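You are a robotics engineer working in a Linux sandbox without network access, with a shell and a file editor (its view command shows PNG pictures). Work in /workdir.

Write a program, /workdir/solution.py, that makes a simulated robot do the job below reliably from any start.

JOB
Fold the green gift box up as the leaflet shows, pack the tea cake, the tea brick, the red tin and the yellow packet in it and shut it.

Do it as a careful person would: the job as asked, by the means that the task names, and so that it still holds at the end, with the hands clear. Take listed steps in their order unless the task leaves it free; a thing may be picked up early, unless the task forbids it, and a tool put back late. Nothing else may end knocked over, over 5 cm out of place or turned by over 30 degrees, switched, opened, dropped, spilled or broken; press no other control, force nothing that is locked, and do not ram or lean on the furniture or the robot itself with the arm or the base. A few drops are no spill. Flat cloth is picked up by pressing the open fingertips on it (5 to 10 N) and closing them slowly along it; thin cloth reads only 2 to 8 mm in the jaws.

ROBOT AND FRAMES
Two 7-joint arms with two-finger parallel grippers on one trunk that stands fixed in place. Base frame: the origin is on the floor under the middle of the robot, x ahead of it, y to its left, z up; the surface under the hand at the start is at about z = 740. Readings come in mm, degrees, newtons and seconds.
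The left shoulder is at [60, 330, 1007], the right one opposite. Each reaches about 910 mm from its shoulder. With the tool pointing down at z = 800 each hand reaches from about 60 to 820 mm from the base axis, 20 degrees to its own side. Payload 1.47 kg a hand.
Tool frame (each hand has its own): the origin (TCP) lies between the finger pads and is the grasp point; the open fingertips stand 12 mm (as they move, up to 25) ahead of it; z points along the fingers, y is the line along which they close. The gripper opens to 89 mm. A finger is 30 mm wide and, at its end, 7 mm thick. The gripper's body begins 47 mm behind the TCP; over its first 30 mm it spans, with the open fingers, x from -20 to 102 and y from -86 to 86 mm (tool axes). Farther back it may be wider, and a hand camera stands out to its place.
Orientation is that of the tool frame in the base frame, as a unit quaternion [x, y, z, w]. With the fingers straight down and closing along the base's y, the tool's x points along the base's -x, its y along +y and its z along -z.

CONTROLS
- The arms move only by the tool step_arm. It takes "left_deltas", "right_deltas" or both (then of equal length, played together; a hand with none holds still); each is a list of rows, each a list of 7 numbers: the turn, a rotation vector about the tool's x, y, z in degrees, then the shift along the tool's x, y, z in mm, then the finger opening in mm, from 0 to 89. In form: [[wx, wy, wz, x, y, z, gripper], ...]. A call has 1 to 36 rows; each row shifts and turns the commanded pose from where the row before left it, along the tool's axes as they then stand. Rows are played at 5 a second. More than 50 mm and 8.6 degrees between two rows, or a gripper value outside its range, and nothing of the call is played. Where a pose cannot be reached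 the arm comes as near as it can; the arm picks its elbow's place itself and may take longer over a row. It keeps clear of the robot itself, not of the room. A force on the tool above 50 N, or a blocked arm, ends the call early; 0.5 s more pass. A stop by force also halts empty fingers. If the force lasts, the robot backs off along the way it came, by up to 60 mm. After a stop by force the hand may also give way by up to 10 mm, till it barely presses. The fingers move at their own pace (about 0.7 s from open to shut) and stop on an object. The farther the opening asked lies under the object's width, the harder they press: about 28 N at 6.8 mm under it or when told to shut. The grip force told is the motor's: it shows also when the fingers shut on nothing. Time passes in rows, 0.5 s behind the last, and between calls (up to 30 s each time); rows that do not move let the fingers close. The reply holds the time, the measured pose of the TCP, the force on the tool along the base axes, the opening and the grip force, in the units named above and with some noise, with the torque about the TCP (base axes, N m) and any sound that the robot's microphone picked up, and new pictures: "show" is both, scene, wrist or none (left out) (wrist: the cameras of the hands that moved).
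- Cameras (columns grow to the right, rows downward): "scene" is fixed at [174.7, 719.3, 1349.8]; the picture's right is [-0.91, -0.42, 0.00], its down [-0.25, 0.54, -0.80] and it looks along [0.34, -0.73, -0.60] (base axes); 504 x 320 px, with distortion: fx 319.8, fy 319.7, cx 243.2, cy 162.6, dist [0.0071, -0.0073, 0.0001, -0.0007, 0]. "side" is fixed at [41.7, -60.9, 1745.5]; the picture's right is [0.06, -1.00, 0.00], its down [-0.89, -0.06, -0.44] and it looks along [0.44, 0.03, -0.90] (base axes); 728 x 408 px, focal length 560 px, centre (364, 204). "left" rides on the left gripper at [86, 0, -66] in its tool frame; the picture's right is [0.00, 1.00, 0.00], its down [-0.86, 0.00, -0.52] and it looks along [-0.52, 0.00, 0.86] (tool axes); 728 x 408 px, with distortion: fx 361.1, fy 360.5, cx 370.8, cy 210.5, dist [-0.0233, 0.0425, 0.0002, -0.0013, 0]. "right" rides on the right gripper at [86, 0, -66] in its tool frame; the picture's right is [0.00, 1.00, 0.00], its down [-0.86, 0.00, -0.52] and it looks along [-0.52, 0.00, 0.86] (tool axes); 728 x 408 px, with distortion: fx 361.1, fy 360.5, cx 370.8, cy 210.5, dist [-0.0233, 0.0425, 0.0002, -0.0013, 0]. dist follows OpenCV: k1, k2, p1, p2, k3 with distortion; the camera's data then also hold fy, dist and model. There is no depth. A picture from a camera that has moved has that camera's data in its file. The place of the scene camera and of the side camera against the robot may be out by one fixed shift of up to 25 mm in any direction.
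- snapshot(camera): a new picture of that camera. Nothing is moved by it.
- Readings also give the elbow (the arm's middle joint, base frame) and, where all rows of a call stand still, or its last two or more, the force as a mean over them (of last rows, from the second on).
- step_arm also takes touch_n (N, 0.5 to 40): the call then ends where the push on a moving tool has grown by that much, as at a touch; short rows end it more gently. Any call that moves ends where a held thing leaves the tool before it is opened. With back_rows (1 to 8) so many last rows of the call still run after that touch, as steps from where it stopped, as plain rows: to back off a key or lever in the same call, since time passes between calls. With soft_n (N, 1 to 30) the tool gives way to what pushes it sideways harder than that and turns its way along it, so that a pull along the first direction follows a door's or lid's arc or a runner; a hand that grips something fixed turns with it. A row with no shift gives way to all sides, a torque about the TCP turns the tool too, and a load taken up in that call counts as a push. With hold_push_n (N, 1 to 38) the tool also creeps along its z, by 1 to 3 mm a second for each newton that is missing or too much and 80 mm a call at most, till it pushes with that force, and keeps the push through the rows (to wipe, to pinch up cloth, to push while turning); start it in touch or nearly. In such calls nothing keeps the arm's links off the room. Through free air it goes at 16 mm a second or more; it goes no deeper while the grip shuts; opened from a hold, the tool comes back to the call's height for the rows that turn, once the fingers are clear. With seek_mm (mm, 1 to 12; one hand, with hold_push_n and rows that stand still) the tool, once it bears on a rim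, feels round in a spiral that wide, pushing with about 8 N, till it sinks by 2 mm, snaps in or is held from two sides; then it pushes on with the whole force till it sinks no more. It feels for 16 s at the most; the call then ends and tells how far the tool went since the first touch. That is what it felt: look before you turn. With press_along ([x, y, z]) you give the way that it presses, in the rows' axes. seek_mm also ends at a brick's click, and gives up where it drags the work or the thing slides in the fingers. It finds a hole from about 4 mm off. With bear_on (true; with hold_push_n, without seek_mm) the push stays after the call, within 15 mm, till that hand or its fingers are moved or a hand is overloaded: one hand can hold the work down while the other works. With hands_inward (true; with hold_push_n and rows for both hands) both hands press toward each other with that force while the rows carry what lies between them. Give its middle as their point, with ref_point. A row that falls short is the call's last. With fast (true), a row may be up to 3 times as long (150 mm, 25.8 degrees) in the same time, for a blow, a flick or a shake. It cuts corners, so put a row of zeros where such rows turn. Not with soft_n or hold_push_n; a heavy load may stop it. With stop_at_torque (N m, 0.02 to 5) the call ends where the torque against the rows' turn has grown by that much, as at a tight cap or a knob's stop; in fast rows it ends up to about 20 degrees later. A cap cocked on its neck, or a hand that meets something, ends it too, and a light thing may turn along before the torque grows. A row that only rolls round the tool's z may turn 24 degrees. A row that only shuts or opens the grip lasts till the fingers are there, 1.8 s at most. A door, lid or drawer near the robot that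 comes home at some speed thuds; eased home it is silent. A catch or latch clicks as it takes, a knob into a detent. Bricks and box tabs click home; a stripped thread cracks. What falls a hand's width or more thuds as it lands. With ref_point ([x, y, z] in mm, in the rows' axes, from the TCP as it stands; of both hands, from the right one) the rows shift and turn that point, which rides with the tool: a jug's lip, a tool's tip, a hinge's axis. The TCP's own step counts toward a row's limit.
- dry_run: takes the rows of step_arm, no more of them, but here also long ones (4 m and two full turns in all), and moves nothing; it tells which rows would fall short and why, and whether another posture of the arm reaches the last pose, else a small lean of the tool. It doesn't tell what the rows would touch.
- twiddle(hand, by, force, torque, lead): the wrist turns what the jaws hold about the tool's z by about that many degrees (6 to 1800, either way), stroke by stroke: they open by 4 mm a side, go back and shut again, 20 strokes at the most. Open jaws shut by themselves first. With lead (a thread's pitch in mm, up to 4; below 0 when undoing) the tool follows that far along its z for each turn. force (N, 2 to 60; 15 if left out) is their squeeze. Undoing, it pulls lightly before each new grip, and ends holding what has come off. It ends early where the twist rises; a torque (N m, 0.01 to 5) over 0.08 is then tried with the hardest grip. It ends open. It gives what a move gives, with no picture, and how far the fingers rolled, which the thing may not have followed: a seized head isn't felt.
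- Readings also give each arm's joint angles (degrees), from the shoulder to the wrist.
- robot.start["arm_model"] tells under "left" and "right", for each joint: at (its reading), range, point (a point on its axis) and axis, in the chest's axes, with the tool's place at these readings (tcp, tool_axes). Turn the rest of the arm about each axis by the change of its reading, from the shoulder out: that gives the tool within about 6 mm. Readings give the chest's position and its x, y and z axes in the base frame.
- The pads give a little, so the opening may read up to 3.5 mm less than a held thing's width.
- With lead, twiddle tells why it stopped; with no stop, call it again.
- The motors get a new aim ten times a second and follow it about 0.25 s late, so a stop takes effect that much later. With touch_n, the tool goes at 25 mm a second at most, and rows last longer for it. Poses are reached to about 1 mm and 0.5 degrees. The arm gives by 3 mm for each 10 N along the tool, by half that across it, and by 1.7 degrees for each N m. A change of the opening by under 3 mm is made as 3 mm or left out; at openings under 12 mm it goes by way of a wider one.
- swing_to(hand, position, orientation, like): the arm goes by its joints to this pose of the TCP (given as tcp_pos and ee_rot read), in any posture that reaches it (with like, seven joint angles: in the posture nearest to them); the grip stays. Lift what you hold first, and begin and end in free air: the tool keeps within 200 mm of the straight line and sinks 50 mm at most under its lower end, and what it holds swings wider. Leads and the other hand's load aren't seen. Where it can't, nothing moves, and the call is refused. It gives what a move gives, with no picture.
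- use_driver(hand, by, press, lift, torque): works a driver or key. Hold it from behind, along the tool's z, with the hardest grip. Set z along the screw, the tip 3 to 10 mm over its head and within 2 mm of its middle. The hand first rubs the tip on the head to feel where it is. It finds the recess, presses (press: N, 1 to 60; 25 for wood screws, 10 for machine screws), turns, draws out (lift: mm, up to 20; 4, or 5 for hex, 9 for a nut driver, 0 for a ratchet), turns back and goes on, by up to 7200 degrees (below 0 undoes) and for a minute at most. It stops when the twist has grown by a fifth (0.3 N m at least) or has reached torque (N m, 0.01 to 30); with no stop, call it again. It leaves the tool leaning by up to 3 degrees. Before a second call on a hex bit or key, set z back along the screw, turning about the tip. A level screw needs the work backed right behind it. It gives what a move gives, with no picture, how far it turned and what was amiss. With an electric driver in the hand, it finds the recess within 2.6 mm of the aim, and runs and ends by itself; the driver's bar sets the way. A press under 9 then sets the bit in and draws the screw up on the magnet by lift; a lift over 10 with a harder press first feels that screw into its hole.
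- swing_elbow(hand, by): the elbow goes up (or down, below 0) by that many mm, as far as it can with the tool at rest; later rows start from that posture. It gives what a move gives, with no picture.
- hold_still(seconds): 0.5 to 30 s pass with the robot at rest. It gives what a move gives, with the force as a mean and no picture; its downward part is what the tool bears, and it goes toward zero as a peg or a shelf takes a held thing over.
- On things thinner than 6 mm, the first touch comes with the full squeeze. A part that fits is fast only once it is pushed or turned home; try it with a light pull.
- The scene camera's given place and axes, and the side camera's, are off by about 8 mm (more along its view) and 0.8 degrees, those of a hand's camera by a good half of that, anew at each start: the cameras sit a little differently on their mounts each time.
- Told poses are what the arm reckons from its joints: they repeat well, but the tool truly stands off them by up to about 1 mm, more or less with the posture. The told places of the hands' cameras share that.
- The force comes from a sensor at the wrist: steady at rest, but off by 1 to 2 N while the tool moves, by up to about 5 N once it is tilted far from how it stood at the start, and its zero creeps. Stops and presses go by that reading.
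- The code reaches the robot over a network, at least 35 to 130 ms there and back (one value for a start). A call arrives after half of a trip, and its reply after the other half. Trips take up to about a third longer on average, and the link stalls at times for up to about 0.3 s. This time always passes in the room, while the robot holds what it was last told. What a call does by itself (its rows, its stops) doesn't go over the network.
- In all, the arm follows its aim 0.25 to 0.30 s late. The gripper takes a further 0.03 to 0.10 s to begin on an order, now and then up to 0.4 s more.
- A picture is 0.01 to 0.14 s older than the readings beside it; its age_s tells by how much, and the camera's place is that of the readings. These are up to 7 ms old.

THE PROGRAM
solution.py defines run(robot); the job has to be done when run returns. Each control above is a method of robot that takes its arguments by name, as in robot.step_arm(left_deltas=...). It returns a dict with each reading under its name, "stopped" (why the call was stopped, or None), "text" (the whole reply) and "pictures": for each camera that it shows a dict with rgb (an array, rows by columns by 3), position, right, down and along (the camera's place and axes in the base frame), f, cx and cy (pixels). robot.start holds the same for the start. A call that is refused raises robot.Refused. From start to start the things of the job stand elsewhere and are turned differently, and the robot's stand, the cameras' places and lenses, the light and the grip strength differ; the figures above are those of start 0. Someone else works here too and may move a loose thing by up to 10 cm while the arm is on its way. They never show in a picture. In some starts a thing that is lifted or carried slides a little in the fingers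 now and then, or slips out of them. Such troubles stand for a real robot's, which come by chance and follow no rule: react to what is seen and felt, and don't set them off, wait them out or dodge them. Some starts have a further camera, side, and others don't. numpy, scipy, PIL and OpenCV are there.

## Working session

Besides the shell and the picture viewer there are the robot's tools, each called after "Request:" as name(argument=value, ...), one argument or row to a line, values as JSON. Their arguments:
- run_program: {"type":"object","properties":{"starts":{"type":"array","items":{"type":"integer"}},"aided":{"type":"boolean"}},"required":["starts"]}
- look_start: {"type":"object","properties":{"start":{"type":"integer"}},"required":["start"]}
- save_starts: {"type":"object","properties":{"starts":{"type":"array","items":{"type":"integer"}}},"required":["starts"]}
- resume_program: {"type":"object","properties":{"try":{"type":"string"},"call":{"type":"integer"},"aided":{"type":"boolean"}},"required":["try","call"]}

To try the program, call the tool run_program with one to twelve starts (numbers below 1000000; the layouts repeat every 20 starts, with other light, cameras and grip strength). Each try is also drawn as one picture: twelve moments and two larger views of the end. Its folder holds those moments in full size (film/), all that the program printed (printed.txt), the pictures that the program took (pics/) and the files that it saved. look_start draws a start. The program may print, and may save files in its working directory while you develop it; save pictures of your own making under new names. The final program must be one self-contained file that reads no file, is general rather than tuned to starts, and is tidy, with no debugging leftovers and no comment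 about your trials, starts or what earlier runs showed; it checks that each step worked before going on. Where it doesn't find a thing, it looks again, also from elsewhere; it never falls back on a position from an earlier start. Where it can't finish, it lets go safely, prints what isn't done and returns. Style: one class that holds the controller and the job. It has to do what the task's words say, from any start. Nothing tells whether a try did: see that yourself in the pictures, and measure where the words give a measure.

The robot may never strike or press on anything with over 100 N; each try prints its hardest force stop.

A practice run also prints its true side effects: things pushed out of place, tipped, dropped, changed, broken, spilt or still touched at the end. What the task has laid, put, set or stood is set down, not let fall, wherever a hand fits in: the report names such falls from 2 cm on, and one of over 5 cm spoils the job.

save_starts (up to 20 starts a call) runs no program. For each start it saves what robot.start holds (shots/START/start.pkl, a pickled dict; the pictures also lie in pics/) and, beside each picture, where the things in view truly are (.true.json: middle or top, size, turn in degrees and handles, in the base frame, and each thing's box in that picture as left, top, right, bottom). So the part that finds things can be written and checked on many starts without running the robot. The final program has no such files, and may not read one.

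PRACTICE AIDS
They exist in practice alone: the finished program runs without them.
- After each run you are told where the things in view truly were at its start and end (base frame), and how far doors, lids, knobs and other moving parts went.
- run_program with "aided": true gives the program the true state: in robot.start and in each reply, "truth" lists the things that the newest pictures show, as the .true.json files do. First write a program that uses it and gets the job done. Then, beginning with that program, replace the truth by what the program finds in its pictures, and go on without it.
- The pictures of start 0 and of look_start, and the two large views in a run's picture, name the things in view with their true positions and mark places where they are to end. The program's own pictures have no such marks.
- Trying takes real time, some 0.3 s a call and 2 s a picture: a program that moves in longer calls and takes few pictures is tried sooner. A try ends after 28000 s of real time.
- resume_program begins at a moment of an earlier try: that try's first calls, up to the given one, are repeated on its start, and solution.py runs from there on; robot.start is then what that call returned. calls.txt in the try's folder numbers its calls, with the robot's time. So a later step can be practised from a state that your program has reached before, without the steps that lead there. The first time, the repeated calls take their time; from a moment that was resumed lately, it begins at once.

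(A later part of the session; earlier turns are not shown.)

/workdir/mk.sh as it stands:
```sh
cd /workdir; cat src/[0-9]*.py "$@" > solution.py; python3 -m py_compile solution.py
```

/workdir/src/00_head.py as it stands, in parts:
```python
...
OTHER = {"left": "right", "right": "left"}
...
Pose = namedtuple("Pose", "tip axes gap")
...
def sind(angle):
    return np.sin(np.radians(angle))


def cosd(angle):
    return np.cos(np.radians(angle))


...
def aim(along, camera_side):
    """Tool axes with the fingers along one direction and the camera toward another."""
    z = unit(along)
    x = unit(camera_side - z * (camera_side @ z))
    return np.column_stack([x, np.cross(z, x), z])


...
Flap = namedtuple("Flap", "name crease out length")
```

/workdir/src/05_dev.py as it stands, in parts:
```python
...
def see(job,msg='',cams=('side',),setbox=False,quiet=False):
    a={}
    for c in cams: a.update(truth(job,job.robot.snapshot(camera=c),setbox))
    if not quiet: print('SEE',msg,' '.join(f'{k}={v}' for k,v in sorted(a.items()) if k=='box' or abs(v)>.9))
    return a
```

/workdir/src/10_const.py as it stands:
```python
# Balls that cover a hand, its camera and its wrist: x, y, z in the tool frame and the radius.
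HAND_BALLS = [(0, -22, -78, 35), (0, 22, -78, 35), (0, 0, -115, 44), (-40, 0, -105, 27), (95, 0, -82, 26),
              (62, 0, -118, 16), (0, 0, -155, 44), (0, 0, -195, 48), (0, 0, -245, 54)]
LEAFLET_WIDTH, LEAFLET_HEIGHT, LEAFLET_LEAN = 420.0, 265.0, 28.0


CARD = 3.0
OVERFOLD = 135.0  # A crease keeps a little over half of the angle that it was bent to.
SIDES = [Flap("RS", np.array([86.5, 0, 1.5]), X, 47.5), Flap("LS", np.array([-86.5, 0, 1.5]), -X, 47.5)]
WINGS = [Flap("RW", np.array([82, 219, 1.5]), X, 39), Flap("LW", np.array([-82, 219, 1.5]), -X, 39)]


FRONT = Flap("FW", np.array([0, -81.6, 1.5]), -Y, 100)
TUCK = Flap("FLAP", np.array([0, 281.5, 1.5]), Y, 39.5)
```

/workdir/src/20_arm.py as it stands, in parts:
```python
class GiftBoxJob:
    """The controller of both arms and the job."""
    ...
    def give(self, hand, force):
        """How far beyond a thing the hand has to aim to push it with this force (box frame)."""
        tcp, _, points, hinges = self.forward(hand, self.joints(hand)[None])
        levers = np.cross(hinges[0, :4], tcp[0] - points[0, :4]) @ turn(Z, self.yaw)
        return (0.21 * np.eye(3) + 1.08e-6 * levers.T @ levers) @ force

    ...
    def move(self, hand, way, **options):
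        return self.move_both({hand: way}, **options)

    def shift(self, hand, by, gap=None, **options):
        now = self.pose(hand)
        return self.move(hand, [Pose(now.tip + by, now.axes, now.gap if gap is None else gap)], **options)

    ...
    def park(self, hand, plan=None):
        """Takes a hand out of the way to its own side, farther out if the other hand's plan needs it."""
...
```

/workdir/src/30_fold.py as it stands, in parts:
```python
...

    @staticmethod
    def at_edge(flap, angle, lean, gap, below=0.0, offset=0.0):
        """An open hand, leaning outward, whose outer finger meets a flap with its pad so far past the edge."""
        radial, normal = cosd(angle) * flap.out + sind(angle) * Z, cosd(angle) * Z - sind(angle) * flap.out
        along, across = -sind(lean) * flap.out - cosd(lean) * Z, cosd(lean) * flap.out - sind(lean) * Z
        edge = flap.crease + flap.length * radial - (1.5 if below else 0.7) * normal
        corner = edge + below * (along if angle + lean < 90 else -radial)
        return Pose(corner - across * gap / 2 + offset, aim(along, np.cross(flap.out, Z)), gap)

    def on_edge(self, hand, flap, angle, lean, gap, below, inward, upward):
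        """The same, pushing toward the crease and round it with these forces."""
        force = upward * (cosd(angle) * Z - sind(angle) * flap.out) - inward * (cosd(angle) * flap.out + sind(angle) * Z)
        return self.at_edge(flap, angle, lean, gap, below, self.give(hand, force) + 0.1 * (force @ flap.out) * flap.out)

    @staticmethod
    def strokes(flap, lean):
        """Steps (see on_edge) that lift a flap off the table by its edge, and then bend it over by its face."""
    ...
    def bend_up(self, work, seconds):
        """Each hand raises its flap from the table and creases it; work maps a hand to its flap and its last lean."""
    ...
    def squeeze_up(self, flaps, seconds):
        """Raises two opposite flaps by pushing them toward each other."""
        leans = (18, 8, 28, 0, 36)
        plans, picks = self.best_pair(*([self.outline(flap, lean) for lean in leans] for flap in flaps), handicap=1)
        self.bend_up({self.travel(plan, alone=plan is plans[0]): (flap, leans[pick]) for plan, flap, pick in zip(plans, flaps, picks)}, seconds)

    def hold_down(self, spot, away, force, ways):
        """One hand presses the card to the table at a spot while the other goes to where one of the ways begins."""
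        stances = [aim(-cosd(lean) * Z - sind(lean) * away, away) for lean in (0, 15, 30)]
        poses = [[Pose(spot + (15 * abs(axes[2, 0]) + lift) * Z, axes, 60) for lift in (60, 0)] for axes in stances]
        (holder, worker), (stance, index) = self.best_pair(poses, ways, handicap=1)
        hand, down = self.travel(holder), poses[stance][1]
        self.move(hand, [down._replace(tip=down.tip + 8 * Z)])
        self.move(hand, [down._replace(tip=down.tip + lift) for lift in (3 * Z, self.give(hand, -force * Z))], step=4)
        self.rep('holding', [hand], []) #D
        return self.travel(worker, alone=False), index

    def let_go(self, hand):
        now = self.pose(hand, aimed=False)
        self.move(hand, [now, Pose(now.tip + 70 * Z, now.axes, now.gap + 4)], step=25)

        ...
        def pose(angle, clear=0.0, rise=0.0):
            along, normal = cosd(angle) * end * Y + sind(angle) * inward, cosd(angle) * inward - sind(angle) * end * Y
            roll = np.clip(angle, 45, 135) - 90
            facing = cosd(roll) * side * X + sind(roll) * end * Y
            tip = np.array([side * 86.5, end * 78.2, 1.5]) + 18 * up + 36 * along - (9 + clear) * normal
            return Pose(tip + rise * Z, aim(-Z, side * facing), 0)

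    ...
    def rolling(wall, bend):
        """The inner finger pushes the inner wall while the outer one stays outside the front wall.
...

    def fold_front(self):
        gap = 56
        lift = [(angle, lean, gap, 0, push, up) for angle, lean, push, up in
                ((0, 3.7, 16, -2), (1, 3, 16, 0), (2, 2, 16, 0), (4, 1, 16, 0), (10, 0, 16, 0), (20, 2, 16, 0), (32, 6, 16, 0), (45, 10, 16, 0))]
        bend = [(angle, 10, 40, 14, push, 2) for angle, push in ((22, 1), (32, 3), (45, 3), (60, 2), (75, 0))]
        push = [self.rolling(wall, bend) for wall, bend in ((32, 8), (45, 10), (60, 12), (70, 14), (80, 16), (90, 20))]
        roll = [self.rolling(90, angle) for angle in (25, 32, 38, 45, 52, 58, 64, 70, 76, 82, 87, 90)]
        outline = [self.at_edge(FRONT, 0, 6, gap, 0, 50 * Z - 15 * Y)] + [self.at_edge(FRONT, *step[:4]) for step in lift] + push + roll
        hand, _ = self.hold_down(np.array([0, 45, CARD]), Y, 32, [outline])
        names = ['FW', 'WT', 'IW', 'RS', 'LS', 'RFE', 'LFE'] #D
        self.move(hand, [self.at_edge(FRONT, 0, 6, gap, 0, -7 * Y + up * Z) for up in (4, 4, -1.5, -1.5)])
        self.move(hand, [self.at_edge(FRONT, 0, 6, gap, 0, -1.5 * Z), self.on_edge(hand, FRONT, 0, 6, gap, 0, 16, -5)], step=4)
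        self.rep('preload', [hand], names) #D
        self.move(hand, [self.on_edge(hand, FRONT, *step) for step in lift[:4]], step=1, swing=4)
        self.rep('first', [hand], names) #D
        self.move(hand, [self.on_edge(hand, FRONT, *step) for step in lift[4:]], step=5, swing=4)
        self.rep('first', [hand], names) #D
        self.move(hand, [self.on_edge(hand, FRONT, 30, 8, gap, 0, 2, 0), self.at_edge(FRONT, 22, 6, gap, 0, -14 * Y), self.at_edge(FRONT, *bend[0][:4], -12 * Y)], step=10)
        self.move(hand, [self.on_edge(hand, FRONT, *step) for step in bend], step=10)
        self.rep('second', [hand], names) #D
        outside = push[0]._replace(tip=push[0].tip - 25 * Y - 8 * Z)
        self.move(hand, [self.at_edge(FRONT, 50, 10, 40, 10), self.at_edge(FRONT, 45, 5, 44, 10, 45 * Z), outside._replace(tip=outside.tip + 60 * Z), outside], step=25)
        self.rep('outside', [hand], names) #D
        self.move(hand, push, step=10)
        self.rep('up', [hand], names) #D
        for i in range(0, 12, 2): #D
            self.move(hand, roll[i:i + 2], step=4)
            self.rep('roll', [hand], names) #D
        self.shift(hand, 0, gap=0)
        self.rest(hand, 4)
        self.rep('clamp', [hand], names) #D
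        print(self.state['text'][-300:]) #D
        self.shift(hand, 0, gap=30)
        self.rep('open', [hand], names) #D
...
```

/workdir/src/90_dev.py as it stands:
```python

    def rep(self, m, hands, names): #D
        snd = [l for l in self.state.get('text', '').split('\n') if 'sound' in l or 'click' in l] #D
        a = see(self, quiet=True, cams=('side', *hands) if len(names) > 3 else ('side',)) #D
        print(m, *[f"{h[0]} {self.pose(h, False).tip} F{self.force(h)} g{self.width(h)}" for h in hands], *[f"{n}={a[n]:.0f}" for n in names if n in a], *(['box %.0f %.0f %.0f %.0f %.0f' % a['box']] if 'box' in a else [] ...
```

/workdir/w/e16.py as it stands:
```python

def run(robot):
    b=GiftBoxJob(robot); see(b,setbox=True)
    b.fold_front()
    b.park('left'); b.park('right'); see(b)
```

```bash
cd /workdir && python3 - <<'EOF'
s=open('src/30_fold.py').read()
a=s.index("    def fold_front(self)"); b=s.index("        self.rep('outside'")
s=s[:a]+'''    def fold_front(self):
        gap = 56
        lift = [(angle, lean, gap, 0, push, 2 * (angle > 0)) for angle, lean, push in
                ((0, 3.7, 18), (6, -1, 20), (14, -1, 22), (25, 4, 22), (35, 9, 20), (45, 15, 20), (56, 22, 20))]
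        bend = [self.at_edge(FRONT._replace(length=chord), angle, 12, 40, 11) for angle, chord in
                ((9, 108), (9, 97), (14, 94), (22, 92), (35, 90), (55, 89), (75, 89))]
        push = [self.rolling(wall, bend) for wall, bend in ((22, 10), (35, 14), (50, 16), (65, 18), (80, 19), (90, 20))]
        roll = [self.rolling(90, angle) for angle in (25, 32, 38, 45, 52, 58, 64, 70, 76, 82, 87, 90)]
        outline = [self.at_edge(INNER, 0, 6, gap, 0, 50 * Z - 15 * Y)] + [self.at_edge(INNER, *step[:4]) for step in lift] + bend + push + roll
        hand, _ = self.hold_down(np.array([0, 45, CARD]), Y, 35, [outline])
        names = ['FW', 'WT', 'IW', 'RS', 'LS', 'RFE', 'LFE'] #D
        self.move(hand, [self.at_edge(INNER, 0, 6, gap, 0, -7 * Y + up * Z) for up in (4, 4, -1.5, -1.5)])
        self.move(hand, [self.at_edge(INNER, 0, 6, gap, 0, -1.5 * Z), self.on_edge(hand, INNER, 0, 6, gap, 0, 16, -5)], step=4)
        self.rep('preload', [hand], names) #D
        for i in range(0, 7, 2): #D
            self.move(hand, [self.on_edge(hand, INNER, *step) for step in lift[i:i + 2]], step=3, swing=4)
            self.rep('first', [hand], names) #D
        self.move(hand, [self.on_edge(hand, INNER, 40, 14, gap, 0, 3, 0), self.at_edge(INNER, 25, 10, gap, 0, -14 * Y), bend[0]], step=10)
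        self.rep('free', [hand], names) #D
        for i in range(1, 7, 2): #D
            self.move(hand, bend[i:i + 2], step=8)
            self.rep('second', [hand], names) #D
        outside = push[0]._replace(tip=push[0].tip - 25 * Y - 8 * Z)
        self.move(hand, [bend[-2], bend[-2]._replace(tip=bend[-2].tip + 40 * Z - 15 * Y), outside._replace(tip=outside.tip + 70 * Z), outside], step=25)
'''+s[b:]
open('src/30_fold.py','w').write(s)
s=open('src/10_const.py').read()
s=s.replace('TUCK =','INNER = Flap("IW", np.array([0, -135, 2]), -Y, 46.5)\nTUCK =')
open('src/10_const.py','w').write(s)
EOF
sed -i "s/if 'sound' in l or 'click' in l/if 'sound' in l or 'click' in l.lower()/" src/90_dev.py; sed -i "/print(self.state\['text'\]\[-300:\])/d" src/30_fold.py
sh mk.sh w/e16.py
```

```text
(no output)
```

Request:
resume_program(
  try="030_start0",
  call=72,
  aided=true,
)

```text
start 0: the program ran to its end; ended at 245 s after 75 calls; force stops 0; side effects: none; picture: runs/035_start0/film.png
truly, at the start (base frame, mm): green gift box middle [443.0, 84.0, 741.0], turned -177.0 degrees; tea cake middle [552.0, 333.0, 750.0], turned -88.0 degrees; green gift box inside top [444.0, 83.0, 743.0], turned -177.0 degrees; tea brick middle [517.0, -395.0, 749.0], turned 95.0 degrees; red tin middle [378.0, 382.0, 750.0], turned 154.0 degrees; yellow packet middle [354.0, -461.0, 750.0], turned 141.0 degrees; green gift box front wall middle [438.0, 189.0, 741.0], turned to -0.0 degrees (shut 90.0, open 0.0); green gift box wall top middle [437.0, 216.0, 741.0], turned to -0.0 degrees (shut 90.0, open 0.0); green gift box inner wall middle [436.0, 243.0, 741.0], turned to 0.0 degrees (shut 90.0, open 0.0); green gift box right front ear middle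 [328.0, 186.0, 741.0], turned to -0.0 degrees (shut 90.0, open 0.0); green gift box lid middle [453.0, -121.0, 741.0], turned to 0.0 degrees (shut 90.0, open 0.0); green gift box lid flap middle [458.0, -216.0, 741.0], turned to 0.0 degrees (shut 90.0, open 0.0); green gift box left front ear middle [548.0, 197.0, 741.0], turned to -0.0 degrees (shut 90.0, open 0.0); green gift box right lid wing middle [354.0, -129.0, 741.0], turned to 0.0 degrees (shut 90.0, open 0.0); green gift box right side middle [333.0, 79.0, 741.0], turned to 0.0 degrees (shut 90.0, open 0.0); green gift box left lid wing middle [554.0, -119.0, 741.0], turned to 0.0 degrees (shut 90.0, open 0.0)
truly, at the end (base frame, mm): green gift box middle [439.0, 91.0, 741.0], turned -175.0 degrees; tea cake middle [552.0, 333.0, 750.0], turned -88.0 degrees; green gift box inside top [439.0, 89.0, 743.0], turned -175.0 degrees; tea brick middle [517.0, -395.0, 749.0], turned 95.0 degrees; red tin middle [378.0, 382.0, 750.0], turned 154.0 degrees; yellow packet middle [354.0, -461.0, 750.0], turned 141.0 degrees; green gift box wall top middle [430.0, 201.0, 781.0], turned to 55.7 degrees (shut 90.0, open 0.0); green gift box inner wall middle [431.0, 182.0, 799.0], turned to 34.5 degrees (shut 90.0, open 0.0); green gift box front wall middle [431.0, 187.0, 760.0], turned to 51.1 degrees (shut 90.0, open 0.0); green gift box left front ear middle [494.0, 178.0, 770.0], turned to 81.5 degrees (shut 90.0, open 0.0); green gift box lid flap middle [463.0, -209.0, 741.0], turned to 0.0 degrees (shut 90.0, open 0.0); green gift box right front ear middle [372.0, 168.0, 768.0], turned to 82.8 degrees (shut 90.0, open 0.0); green gift box right lid wing middle [356.0, -125.0, 742.0], turned to 0.1 degrees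 (shut 90.0, open 0.0); green gift box lid middle [455.0, -113.0, 742.0], turned to -0.0 degrees (shut 90.0, open 0.0); green gift box left side middle [529.0, 98.0, 765.0], turned to 79.2 degrees (shut 90.0, open 0.0); green gift box right side middle [350.0, 84.0, 765.0], turned to 83.5 degrees (shut 90.0, open 0.0)
truly, parts that move: green gift box front wall turns from 90 (shut) to 0 (open) degrees: -0 at the start, -0.1 to 92.5 on the way, 51.1 at the end; green gift box wall top turns from 90 (shut) to 0 (open) degrees: -0 at the start, -0 to 97.8 on the way, 55.7 at the end; green gift box inner wall turns from 90 (shut) to 0 (open) degrees: 0 at the start, 0 to 63 on the way, 34.5 at the end; green gift box right front ear turns from 90 (shut) to 0 (open) degrees: -0 at the start, -0 to 107 on the way, 82.8 at the end; green gift box lid turns from 90 (shut) to 0 (open) degrees: 0 at the start, -0.2 to 0 on the way, -0 at the end; green gift box lid flap turns from 90 (shut) to 0 (open) degrees: 0 at the start, 0 to 0 on the way, 0 at the end; green gift box left front ear turns from 90 (shut) to 0 (open) degrees: -0 at the start, -0 to 112.7 on the way, 81.5 at the end; green gift box right lid wing turns from 90 (shut) to 0 (open) degrees: 0 at the start, 0 to 0.1 on the way, 0.1 at the end
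 g63.2 box 440 84 741 -177 0
preload l [   0.6 -149.8    3.4] F[ -1.4 -11.1   2.3] g58.4 FW=-0 WT=1 IW=-0 RS=77 LS=70 RFE=83 LFE=82 box 440 84 741 -177 0
first l [   0.8 -147.6    5.9] F[  0.4 -14.3   0.7] g58.8 FW=1 WT=3 IW=3 RS=77 LS=70 RFE=83 LFE=82 box 440 83 741 -177 0
first l [   0.8 -142.8   21.8] F[ -1.  -13.3   2.3] g58.8 FW=0 WT=12 IW=12 RS=77 LS=70 RFE=83 LFE=82 box 440 82 741 -176 0
first l [   1.2 -137.3   38. ] F[ -1.1 -10.9   3.6] g58.4 FW=-0 WT=23 IW=16 RS=77 LS=70 RFE=83 LFE=82 box 440 82 741 -176 0
first l [   1.3 -134.1   47.1] F[ -1.5 -10.    4.9] g58.4 FW=-0 WT=29 IW=17 RS=77 LS=70 RFE=83 LFE=82 box 440 82 741 -176 0
free l [  -0.3 -166.9   10.3] F[0.  0.1 0. ] g40.4 FW=0 WT=10 IW=4 RS=77 LS=70 RFE=83 LFE=82 box 440 82 741 -176 0
second l [   0.1 -153.    16.1] F[ 1.5 -3.8  0. ] g40.8 FW=1 WT=13 IW=5 RS=77 LS=70 RFE=83 LFE=82 box 440 82 741 -176 0
second l [  -0.1 -136.9   45.7] F[ 0.3 -5.   1.1] g41.2 FW=9 WT=28 IW=15 RS=77 LS=70 RFE=83 LFE=82 box 440 82 741 -176 0
second l [ -0.4 -84.7  81.4] F[-0.2 -2.5  1. ] g40.8 FW=41 WT=48 IW=15 RS=77 LS=70 RFE=83 LFE=81 box 440 82 741 -176 0
outside l [   0.4 -208.6   30.7] F[-0.2  0.  -0.4] g44.4 FW=16 WT=21 IW=4 RS=77 LS=70 RFE=83 LFE=81 box 440 82 741 -176 0
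up l [ -0.4 -86.7  80.5] F[ 0.2 -1.7  0.1] g44.0 FW=85 WT=37 IW=10 RS=77 LS=70 RFE=90 LFE=93 box 440 82 741 -176 0
roll l [ -1.4 -74.5  72.4] F[-0.1 -0.8  3.3] g44.4 FW=92 WT=41 IW=12 RS=78 LS=72 RFE=101 LFE=106 box 440 82 741 -176 0
roll l [ -1.7 -66.7  59.6] F[1.  0.7 6.9] g44.8 FW=92 WT=56 IW=17 RS=81 LS=79 RFE=107 LFE=113 box 440 82 741 -176 0
roll l [ -1.7 -63.3  43. ] F[0.7 0.8 5.7] g35.6 FW=91 WT=87 IW=18 RS=90 LS=92 RFE=98 LFE=104 box 440 82 741 -176 0
CUT [] stopped in row 4 (left hand): the held thing left the tool; the commanded pose is now the measured one
roll l [ -1.6 -66.7  27.2] F[-1.   1.6  4.5] g28.4 FW=90 WT=98 IW=40 RS=90 LS=90 RFE=90 LFE=90 box 440 82 741 -176 0
roll l [ -1.7 -70.3  21.6] F[ 4.   4.6 13.5] g20.8 FW=90 WT=98 IW=59 RS=90 LS=90 RFE=90 LFE=90 box 440 83 741 -176 0
roll l [ -2.2 -71.7  21.8] F[ 6.9  7.1 21. ] g19.6 FW=89 WT=97 IW=62 RS=90 LS=90 RFE=90 LFE=90 box 440 83 741 -177 0
clamp l [ -2.4 -72.1  22.2] F[ 6.2  6.5 21.3] g19.6 FW=89 WT=96 IW=63 RS=90 LS=90 RFE=90 LFE=90 box 441 83 741 -177 0
open l [ -1.9 -75.4  14.9] F[0.4 4.2 5.9] g31.2 FW=89 WT=96 IW=63 RS=90 LS=90 RFE=90 LFE=90 box 440 83 741 -177 0
SEE  FW=51.1 IW=34.5 LFE=81.5 LS=79.2 RFE=82.8 RS=83.5 WT=55.7 box=(439.0, 91.0, 741.0, -175.0, 0)
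```

```bash
cd /workdir && sed -n 100,147p runs/035_start0/calls.txt | grep -v snapshot | tr '\n' ';'
```

```text
100 208.3 s step_arm;103 210.2 s step_arm;106 212.6 s step_arm;109 215.7 s step_arm;112 220.0 s step_arm;115 221.8 s step_arm;118 223.7 s step_arm;121 225.5 s step_arm;124 227.9 s step_arm;125 228.8 s step_arm;128 230.5 s step_arm;131 231.7 s step_arm;134 232.8 s step_arm;135 234.3 s step_arm;138 236.3 s step_arm;141 237.6 s step_arm;142 239.1 s step_arm;143 239.9 s step_arm;144 242.1 s swing_to;145 243.1 s step_arm;146 244.8 s swing_to;
```

```bash
cd /workdir && cat > w/e18.py <<'EOF'

def run(robot):
    b=GiftBoxJob(robot); see(b,setbox=True)
    hand='left'
    if b.pose(hand).axes[0,0]>0: b.flipped[hand]=True
    b.zero[hand]=np.array([0,0,0.])
    names = ['FW', 'WT', 'IW', 'RS', 'LS', 'RFE', 'LFE']
    b.move(hand,[b.rolling(90,a) for a in (64,70,75)],step=4); b.rep('roll',[hand],names)
    p=b.rolling(90,75); print(p.tip,p.gap)
    for gap,up in ((18,0),(14,1),(10,2),(0,2),(0,-2)):
        b.move(hand,[Pose(np.array([0,-83.1+max(gap,10)/2,p.tip[2]+up]),p.axes,gap)]*3); b.rep('close',[hand],names)
        print([l for l in b.state['text'].split('\n') if not l.startswith(('left','right','chest','time'))])
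    b.shift(hand,0,gap=30); b.rep('open',[hand],names)
    b.shift(hand,70*Z); b.let_go('right'); b.park('left'); b.park('right'); see(b)
EOF
sh mk.sh w/e18.py
```

```text
(no output)
```

Request:
resume_program(
  try="035_start0",
  call=121,
  aided=true,
)

```text
start 0: the program ran to its end; ended at 247 s after 30 calls; force stops 0; side effects: none; picture: runs/036_start0/film.png
truly, at the start (base frame, mm): green gift box middle [443.0, 84.0, 741.0], turned -177.0 degrees; tea cake middle [552.0, 333.0, 750.0], turned -88.0 degrees; green gift box inside top [444.0, 83.0, 743.0], turned -177.0 degrees; tea brick middle [517.0, -395.0, 749.0], turned 95.0 degrees; red tin middle [378.0, 382.0, 750.0], turned 154.0 degrees; yellow packet middle [354.0, -461.0, 750.0], turned 141.0 degrees; green gift box front wall middle [438.0, 189.0, 741.0], turned to -0.0 degrees (shut 90.0, open 0.0); green gift box wall top middle [437.0, 216.0, 741.0], turned to -0.0 degrees (shut 90.0, open 0.0); green gift box inner wall middle [436.0, 243.0, 741.0], turned to 0.0 degrees (shut 90.0, open 0.0); green gift box right front ear middle [328.0, 186.0, 741.0], turned to -0.0 degrees (shut 90.0, open 0.0); green gift box lid middle [453.0, -121.0, 741.0], turned to 0.0 degrees (shut 90.0, open 0.0); green gift box lid flap middle [458.0, -216.0, 741.0], turned to 0.0 degrees (shut 90.0, open 0.0); green gift box left front ear middle [548.0, 197.0, 741.0], turned to -0.0 degrees (shut 90.0, open 0.0); green gift box right lid wing middle [354.0, -129.0, 741.0], turned to 0.0 degrees (shut 90.0, open 0.0); green gift box right side middle [333.0, 79.0, 741.0], turned to 0.0 degrees (shut 90.0, open 0.0); green gift box left lid wing middle [554.0, -119.0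, 741.0], turned to 0.0 degrees (shut 90.0, open 0.0)
truly, at the end (base frame, mm): green gift box middle [438.0, 87.0, 741.0], turned -175.0 degrees; tea cake middle [552.0, 333.0, 750.0], turned -88.0 degrees; green gift box inside top [438.0, 85.0, 743.0], turned -175.0 degrees; tea brick middle [517.0, -395.0, 749.0], turned 95.0 degrees; red tin middle [378.0, 382.0, 750.0], turned 154.0 degrees; yellow packet middle [354.0, -461.0, 750.0], turned 141.0 degrees; green gift box wall top middle [429.0, 196.0, 781.0], turned to 55.1 degrees (shut 90.0, open 0.0); green gift box inner wall middle [430.0, 177.0, 798.0], turned to 37.6 degrees (shut 90.0, open 0.0); green gift box lid flap middle [462.0, -213.0, 742.0], turned to 0.0 degrees (shut 90.0, open 0.0); green gift box front wall middle [430.0, 183.0, 760.0], turned to 51.0 degrees (shut 90.0, open 0.0); green gift box left front ear middle [494.0, 174.0, 770.0], turned to 81.5 degrees (shut 90.0, open 0.0); green gift box right front ear middle [371.0, 163.0, 768.0], turned to 82.8 degrees (shut 90.0, open 0.0); green gift box right lid wing middle [355.0, -129.0, 742.0], turned to 0.1 degrees (shut 90.0, open 0.0); green gift box lid middle [454.0, -118.0, 741.0], turned to -0.0 degrees (shut 90.0, open 0.0); green gift box left side middle [528.0, 94.0, 765.0], turned to 78.9 degrees (shut 90.0, open 0.0); green gift box right side middle [349.0, 79.0, 765.0], turned to 83.3 degrees (shut 90.0, open 0.0)
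truly, parts that move: green gift box front wall turns from 90 (shut) to 0 (open) degrees: -0 at the start, -0.1 to 92.5 on the way, 51 at the end; green gift box wall top turns from 90 (shut) to 0 (open) degrees: -0 at the start, -0 to 97.5 on the way, 55.1 at the end; green gift box inner wall turns from 90 (shut) to 0 (open) degrees: 0 at the start, 0 to 67.8 on the way, 37.6 at the end; green gift box right front ear turns from 90 (shut) to 0 (open) degrees: -0 at the start, -0 to 107 on the way, 82.8 at the end; green gift box lid turns from 90 (shut) to 0 (open) degrees: 0 at the start, -0.2 to 0 on the way, -0 at the end; green gift box lid flap turns from 90 (shut) to 0 (open) degrees: 0 at the start, 0 to 0 on the way, 0 at the end; green gift box left front ear turns from 90 (shut) to 0 (open) degrees: -0 at the start, -0 to 112.7 on the way, 81.5 at the end; green gift box right lid wing turns from 90 (shut) to 0 (open) degrees: 0 at the start, 0 to 0.1 on the way, 0.1 at the end
SEE  FW=90.8 IW=17.8 LBE=81.8 LFE=103.5 LS=91.6 RBE=81.5 RFE=97.9 RS=90.1 WT=87.0 box=(440.0, 82.0, 741.0, -176.0, 0)
CUT [] stopped in row 7 (left hand): the held thing left the tool; the commanded pose is now the measured one
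roll l [ -0.9 -70.   22.5] F[0.6 0.3 4. ] g25.6 FW=90 WT=98 IW=50 RS=90 LS=90 RFE=90 LFE=90 box 440 82 741 -176 0
[  0.  -70.4  21. ] 25.368817353166747
close l [ -1.1 -72.8  22. ] F[0.5 1.6 3.2] g20.4 FW=90 WT=97 IW=60 RS=90 LS=90 RFE=90 LFE=90 box 440 82 741 -176 0
[]
close l [ -1.4 -74.8  22.4] F[0.7 2.7 1.7] g19.2 FW=89 WT=97 IW=62 RS=90 LS=90 RFE=90 LFE=90 box 440 83 741 -176 0
[]
close l [ -0.5 -76.5  23. ] F[0.3 3.3 0.1] g18.8 FW=89 WT=94 IW=66 RS=90 LS=90 RFE=90 LFE=90 box 440 84 742 -176 0
[]
close l [ -1.  -76.9  23.2] F[0.7 3.7 0.8] g18.8 FW=89 WT=93 IW=67 RS=90 LS=90 RFE=90 LFE=90 box 440 85 742 -176 0
[]
close l [ -1.  -76.8  22.9] F[ 4.4 -0.3 10.8] g18.4 FW=89 WT=93 IW=68 RS=90 LS=90 RFE=90 LFE=90 box 440 85 741 -176 0
[]
open l [ -1.4 -77.4  19.4] F[-0.6  2.3  2. ] g30.4 FW=88 WT=89 IW=65 RS=89 LS=89 RFE=90 LFE=90 box 440 85 741 -176 0
SEE  FW=51.0 IW=37.6 LFE=81.5 LS=78.9 RFE=82.8 RS=83.3 WT=55.1 box=(438.0, 87.0, 741.0, -175.0, 0)
```

```bash
cd /workdir && python3 - <<'EOF'
s=open('src/30_fold.py').read()
a=s.index("    @staticmethod\n    def rolling"); b=s.index("    def fold_front(self)")
s=s[:a]+'''    @staticmethod
    def rolling(wall, bend):
        """The inner finger pushes the inner wall, ever nearer its edge, while the outer one stays outside the front wall.

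        wall is the front wall's angle, bend that of the two creases along its top together.
        """
        def way(angle):
            return sind(angle) * Z - cosd(angle) * Y

        radius = np.interp(bend, [100, 150], [34, 43])
        pad = (FRONT.crease + 47.1 * way(wall) + 6.7 * way(wall + min(0.8 * bend, 97)) + radius * way(wall + bend)
               + 4.5 * way(wall + bend - 90) - 3 * (Y + Z))
        gap = 46 if bend < 110 else pad[1] - FRONT.crease[1] + CARD / 2
        return Pose(pad - gap / 2 * Y, aim(-Z, -X), gap)

'''+s[b:]
open('src/30_fold.py','w').write(s)
EOF
cat > w/e18.py <<'EOF'

def run(robot):
    b=GiftBoxJob(robot); see(b,setbox=True)
    hand='left'
    if b.pose(hand).axes[0,0]>0: b.flipped[hand]=True
    b.zero[hand]=np.array([0,0,0.])
    names = ['FW', 'WT', 'IW', 'RS', 'LS', 'RFE', 'LFE']
    b.move(hand,[b.rolling(90,a) for a in (116,128,140,150)],step=4); b.rep('roll',[hand],names)
    p=b.rolling(90,150); print(p.tip,p.gap)
    for gap,z in ((27,7),(20,6),(14,6),(0,6),(0,4)):
        b.move(hand,[Pose(np.array([0,-83.1+max(gap,10)/2,z]),p.axes,gap)]*3); b.rep('close',[hand],names)
    b.shift(hand,0,gap=30); b.rep('open',[hand],names)
    b.shift(hand,70*Z); b.let_go('right'); b.park('left'); b.park('right'); see(b)
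EOF
sh mk.sh w/e18.py
```

```text
(no output)
```

Request:
resume_program(
  try="035_start0",
  call=121,
  aided=true,
)

```text
start 0: the program ran to its end; ended at 250 s after 31 calls; force stops 0; side effects: none; picture: runs/037_start0/film.png
truly, at the start (base frame, mm): green gift box middle [443.0, 84.0, 741.0], turned -177.0 degrees; tea cake middle [552.0, 333.0, 750.0], turned -88.0 degrees; green gift box inside top [444.0, 83.0, 743.0], turned -177.0 degrees; tea brick middle [517.0, -395.0, 749.0], turned 95.0 degrees; red tin middle [378.0, 382.0, 750.0], turned 154.0 degrees; yellow packet middle [354.0, -461.0, 750.0], turned 141.0 degrees; green gift box front wall middle [438.0, 189.0, 741.0], turned to -0.0 degrees (shut 90.0, open 0.0); green gift box wall top middle [437.0, 216.0, 741.0], turned to -0.0 degrees (shut 90.0, open 0.0); green gift box inner wall middle [436.0, 243.0, 741.0], turned to 0.0 degrees (shut 90.0, open 0.0); green gift box right front ear middle [328.0, 186.0, 741.0], turned to -0.0 degrees (shut 90.0, open 0.0); green gift box lid middle [453.0, -121.0, 741.0], turned to 0.0 degrees (shut 90.0, open 0.0); green gift box lid flap middle [458.0, -216.0, 741.0], turned to 0.0 degrees (shut 90.0, open 0.0); green gift box left front ear middle [548.0, 197.0, 741.0], turned to -0.0 degrees (shut 90.0, open 0.0); green gift box right lid wing middle [354.0, -129.0, 741.0], turned to 0.0 degrees (shut 90.0, open 0.0); green gift box right side middle [333.0, 79.0, 741.0], turned to 0.0 degrees (shut 90.0, open 0.0); green gift box left lid wing middle [554.0, -119.0, 741.0], turned to 0.0 degrees (shut 90.0, open 0.0)
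truly, at the end (base frame, mm): green gift box middle [440.0, 83.0, 741.0], turned -176.0 degrees; tea cake middle [552.0, 333.0, 750.0], turned -88.0 degrees; green gift box inside top [440.0, 81.0, 743.0], turned -176.0 degrees; tea brick middle [517.0, -395.0, 749.0], turned 95.0 degrees; red tin middle [378.0, 382.0, 750.0], turned 154.0 degrees; yellow packet middle [354.0, -461.0, 750.0], turned 141.0 degrees; green gift box wall top middle [435.0, 161.0, 789.0], turned to 77.2 degrees (shut 90.0, open 0.0); green gift box lid flap middle [461.0, -218.0, 742.0], turned to 0.0 degrees (shut 90.0, open 0.0); green gift box front wall middle [434.0, 164.0, 765.0], turned to 89.5 degrees (shut 90.0, open 0.0); green gift box inner wall middle [435.0, 157.0, 767.0], turned to 101.8 degrees (shut 90.0, open 0.0); green gift box left front ear middle [492.0, 165.0, 766.0], turned to 89.6 degrees (shut 90.0, open 0.0); green gift box right lid wing middle [354.0, -132.0, 742.0], turned to 0.1 degrees (shut 90.0, open 0.0); green gift box lid middle [454.0, -122.0, 741.0], turned to -0.0 degrees (shut 90.0, open 0.0); green gift box left side middle [527.0, 89.0, 765.0], turned to 88.6 degrees (shut 90.0, open 0.0); green gift box left lid wing middle [554.0, -118.0, 742.0], turned to 0.1 degrees (shut 90.0, open 0.0); green gift box right side middle [353.0, 77.0, 765.0], turned to 88.6 degrees (shut 90.0, open 0.0)
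truly, parts that move: green gift box front wall turns from 90 (shut) to 0 (open) degrees: -0 at the start, -0 to 90.8 on the way, 89.5 at the end; green gift box wall top turns from 90 (shut) to 0 (open) degrees: -0 at the start, -0 to 97.8 on the way, 77.2 at the end; green gift box inner wall turns from 90 (shut) to 0 (open) degrees: 0 at the start, 0 to 107.5 on the way, 101.8 at the end; green gift box right front ear turns from 90 (shut) to 0 (open) degrees: -0 at the start, -0 to 97.9 on the way, 89.6 at the end; green gift box lid turns from 90 (shut) to 0 (open) degrees: 0 at the start, -0.3 to 0.1 on the way, -0 at the end; green gift box lid flap turns from 90 (shut) to 0 (open) degrees: 0 at the start, 0 to 0 on the way, 0 at the end; green gift box left front ear turns from 90 (shut) to 0 (open) degrees: -0 at the start, -0 to 103.6 on the way, 89.6 at the end; green gift box right lid wing turns from 90 (shut) to 0 (open) degrees: 0 at the start, 0 to 0.1 on the way, 0.1 at the end
SEE  FW=90.8 IW=17.8 LBE=81.8 LFE=103.5 LS=91.6 RBE=81.5 RFE=97.9 RS=90.1 WT=87.0 box=(440.0, 82.0, 741.0, -176.0, 0)
CUT [] stopped in row 9 (left hand): the held thing left the tool; the commanded pose is now the measured one
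CUT [] stopped in row 3 (left hand): the held thing left the tool; the commanded pose is now the measured one
roll l [ -0.5 -68.   10.8] F[-0.9  0.9  1.8] g30.0 FW=90 WT=98 IW=53 RS=90 LS=90 RFE=90 LFE=90 box 440 82 741 -176 0
[  0.  -67.8   9.8] 30.54717353302685
close l [ -0.1 -69.6   8.7] F[ 0.4 -0.   4.4] g26.8 FW=90 WT=98 IW=58 RS=90 LS=90 RFE=90 LFE=90 box 440 82 741 -176 0
close l [ -0.4 -71.4   8.9] F[1.9 2.3 6. ] g24.0 FW=89 WT=94 IW=65 RS=90 LS=90 RFE=90 LFE=90 box 440 82 741 -176 0
close l [ -0.7 -74.1   8.7] F[0.2 3.2 5.3] g19.6 FW=89 WT=82 IW=84 RS=89 LS=89 RFE=90 LFE=90 box 440 83 741 -176 0
close l [ -1.  -78.4   9.1] F[0.4 0.6 7. ] g9.2 FW=90 WT=73 IW=107 RS=88 LS=88 RFE=90 LFE=90 box 440 82 741 -176 0
close l [ -1.  -78.4   9.1] F[ 2.  -2.5 11.3] g9.2 FW=90 WT=73 IW=107 RS=88 LS=88 RFE=90 LFE=90 box 440 82 741 -176 0
open l [ -0.  -78.9   3.8] F[0.2 0.1 0.2] g30.4 FW=90 WT=76 IW=102 RS=88 LS=88 RFE=90 LFE=90 box 440 83 741 -176 0
SEE  FW=89.5 IW=101.8 LFE=89.6 LS=88.6 RFE=89.6 WT=77.2 box=(440.0, 83.0, 741.0, -176.0, 0)
```

```bash
cd /workdir && python3 - <<'EOF'
s=open('src/30_fold.py').read()
a=s.index("        for i in range(0, 12, 2): #D")
s=s[:a]+'''        self.move(hand, roll, step=4)
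        self.rep('roll', [hand], names) #D
        self.move(hand, [Pose(np.array([0, -83.1 + max(gap, 10) / 2, 6]), roll[0].axes, gap) for gap in (26, 26, 20, 20, 14, 14, 0, 0, 0, 0)])
        self.rep('clamp', [hand], names) #D
        self.shift(hand, 3 * Z, gap=30)
        self.shift(hand, 70 * Z)
        self.let_go(OTHER[hand])

    def fold_tuck(self, seconds):
        leans = (15, 5, 25)
        hand, pick = self.hold_down(np.array([0, 168, CARD]), -Y, 38, [self.outline(TUCK, lean) for lean in leans])
        self.bend_up({hand: (TUCK, leans[pick])}, seconds)
        self.let_go(OTHER[hand])
'''
s=s.replace("push = [self.rolling(wall, bend) for wall, bend in ((22, 10), (35, 14), (50, 16), (65, 18), (80, 19), (90, 20))]","push = [self.rolling(wall, bend) for wall, bend in ((22, 22), (35, 28), (50, 32), (65, 36), (80, 40), (90, 45))]")
s=s.replace("(25, 32, 38, 45, 52, 58, 64, 70, 76, 82, 87, 90)","(60, 75, 90, 104, 116, 128, 140, 150)")
s=s.replace("self.give(hand, -force * Z))], step=4)","self.give(hand, -force * (Z + away / 4)))], step=4)")
open('src/30_fold.py','w').write(s)
EOF
cat > w/e19.py <<'EOF'

def run(robot):
    b=GiftBoxJob(robot); see(b,setbox=True)
    b.squeeze_up(WINGS,25)
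    b.park('left'); b.park('right'); see(b,setbox=True)
    b.fold_tuck(25)
    b.park('left'); b.park('right'); see(b,setbox=True)
EOF
sh mk.sh w/e19.py; tail -1 runs/037_start0/calls.txt
```

```text
152 250.2 s snapshot
```

Request:
resume_program(
  try="037_start0",
  call=151,
  aided=true,
)

```text
start 0: the program ran to its end; ended at 383 s after 47 calls; force stops 0; side effects: none; picture: runs/038_start0/film.png
truly, at the start (base frame, mm): green gift box middle [443.0, 84.0, 741.0], turned -177.0 degrees; tea cake middle [552.0, 333.0, 750.0], turned -88.0 degrees; green gift box inside top [444.0, 83.0, 743.0], turned -177.0 degrees; tea brick middle [517.0, -395.0, 749.0], turned 95.0 degrees; red tin middle [378.0, 382.0, 750.0], turned 154.0 degrees; yellow packet middle [354.0, -461.0, 750.0], turned 141.0 degrees; green gift box front wall middle [438.0, 189.0, 741.0], turned to -0.0 degrees (shut 90.0, open 0.0); green gift box wall top middle [437.0, 216.0, 741.0], turned to -0.0 degrees (shut 90.0, open 0.0); green gift box inner wall middle [436.0, 243.0, 741.0], turned to 0.0 degrees (shut 90.0, open 0.0); green gift box right front ear middle [328.0, 186.0, 741.0], turned to -0.0 degrees (shut 90.0, open 0.0); green gift box lid middle [453.0, -121.0, 741.0], turned to 0.0 degrees (shut 90.0, open 0.0); green gift box lid flap middle [458.0, -216.0, 741.0], turned to 0.0 degrees (shut 90.0, open 0.0); green gift box left front ear middle [548.0, 197.0, 741.0], turned to -0.0 degrees (shut 90.0, open 0.0); green gift box right lid wing middle [354.0, -129.0, 741.0], turned to 0.0 degrees (shut 90.0, open 0.0); green gift box right side middle [333.0, 79.0, 741.0], turned to 0.0 degrees (shut 90.0, open 0.0); green gift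 box left lid wing middle [554.0, -119.0, 741.0], turned to 0.0 degrees (shut 90.0, open 0.0)
truly, at the end (base frame, mm): green gift box middle [440.0, 83.0, 742.0], turned -176.0 degrees; tea cake middle [552.0, 333.0, 750.0], turned -88.0 degrees; green gift box inside top [440.0, 81.0, 743.0], turned -176.0 degrees; tea brick middle [517.0, -395.0, 749.0], turned 95.0 degrees; red tin middle [378.0, 382.0, 750.0], turned 154.0 degrees; yellow packet middle [354.0, -461.0, 750.0], turned 141.0 degrees; green gift box lid flap middle [460.0, -200.0, 760.0], turned to 81.9 degrees (shut 90.0, open 0.0); green gift box wall top middle [435.0, 162.0, 789.0], turned to 79.6 degrees (shut 90.0, open 0.0); green gift box front wall middle [434.0, 165.0, 765.0], turned to 89.5 degrees (shut 90.0, open 0.0); green gift box inner wall middle [435.0, 158.0, 767.0], turned to 99.4 degrees (shut 90.0, open 0.0); green gift box left front ear middle [492.0, 165.0, 766.0], turned to 89.6 degrees (shut 90.0, open 0.0); green gift box right lid wing middle [370.0, -131.0, 759.0], turned to 80.4 degrees (shut 90.0, open 0.0); green gift box lid middle [454.0, -122.0, 741.0], turned to 0.1 degrees (shut 90.0, open 0.0); green gift box left lid wing middle [538.0, -119.0, 759.0], turned to 84.6 degrees (shut 90.0, open 0.0); green gift box left side middle [527.0, 89.0, 765.0], turned to 88.7 degrees (shut 90.0, open 0.0); green gift box right side middle [353.0, 77.0, 765.0], turned to 88.7 degrees (shut 90.0, open 0.0)
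truly, parts that move: green gift box front wall turns from 90 (shut) to 0 (open) degrees: -0 at the start, -0 to 90.8 on the way, 89.5 at the end; green gift box wall top turns from 90 (shut) to 0 (open) degrees: -0 at the start, -0 to 97.8 on the way, 79.6 at the end; green gift box inner wall turns from 90 (shut) to 0 (open) degrees: 0 at the start, 0 to 107.5 on the way, 99.4 at the end; green gift box right front ear turns from 90 (shut) to 0 (open) degrees: -0 at the start, -0 to 97.9 on the way, 89.6 at the end; green gift box lid turns from 90 (shut) to 0 (open) degrees: 0 at the start, -0.3 to 0.2 on the way, 0.1 at the end; green gift box lid flap turns from 90 (shut) to 0 (open) degrees: 0 at the start, 0 to 137.4 on the way, 81.9 at the end; green gift box left front ear turns from 90 (shut) to 0 (open) degrees: -0 at the start, -0 to 103.6 on the way, 89.6 at the end; green gift box right lid wing turns from 90 (shut) to 0 (open) degrees: 0 at the start, 0 to 135.1 on the way, 80.4 at the end
SEE  FW=89.5 IW=101.8 LFE=89.6 LS=88.6 RFE=89.6 WT=77.2 box=(440.0, 83.0, 741.0, -176.0, 0)
pair 9 ('right', 19, 14, 12, (0, 0))
preload r [ 95.6 220.    2.4] F[11.9 -0.7  2.9] g49.2 l [-96.4 220.3   2.6] F[-13.8  -2.1   5.7] g50.0 RW=-0 LW=-0 box 440 82 741 -176 0
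first r [ 85.6 220.9  31.1] F[14.4  2.7  6.2] g54.0 l [-82.9 220.   29.9] F[-14.4  -1.    6. ] g54.0 RW=42 LW=38 box 436 81 741 -175 0
second r [ 55.9 219.8  23.7] F[4.3 0.6 2.5] g17.6 l [-53.4 220.6  22.9] F[-4.   1.5  2.5] g17.2 RW=134 LW=140 box 438 82 741 -175 0
held r [ 55.6 219.6  23.5] F[4.  0.1 1.7] g17.6 l [-52.7 220.4  22.2] F[-3.4  0.8  2.3] g17.2 RW=135 LW=142 box 437 82 741 -175 0
free r [ 83.7 219.3  68.4] F[ 0.6 -0.  -0.2] g30.0 l [-83.4 219.8  67.3] F[ 0.1 -0.4  0.2] g29.6 RW=80 LW=85 box 440 83 741 -176 0
SEE  FW=89.5 IW=99.6 LFE=89.6 LS=88.7 LW=84.7 RFE=89.6 RW=80.5 WT=79.4 box=(440.0, 83.0, 741.0, -176.0, 0)
pair 26 ('left', 23, 24, 39, (2, 0))
holding l [  3.  169.1   9.4] F[ 1.8 -4.6 35.8] g63.2 box 440 83 742 -176 0
preload r [ -0.8 294.8   2.4] F[-0.5 15.2  4.4] g50.8 FLAP=-0 box 440 83 742 -176 0
first r [  0.2 281.1  33.7] F[-0.4 12.6  6.7] g54.4 FLAP=46 box 441 83 742 -176 0
second r [  0.7 252.9  23.9] F[0.1 4.1 0.6] g17.2 FLAP=136 box 441 83 742 -176 0
held r [  0.6 252.6  23.6] F[-0.2  3.1  0.7] g17.2 FLAP=137 box 441 83 742 -176 0
free r [ -0.2 283.4  69.5] F[-0.5  0.  -0.3] g29.6 FLAP=82 box 441 83 742 -176 0
SEE  FLAP=81.9 FW=89.5 IW=99.4 LFE=89.6 LS=88.7 LW=84.6 RFE=89.6 RW=80.4 WT=79.6 box=(440.0, 83.0, 742.0, -176.0, 0)
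```

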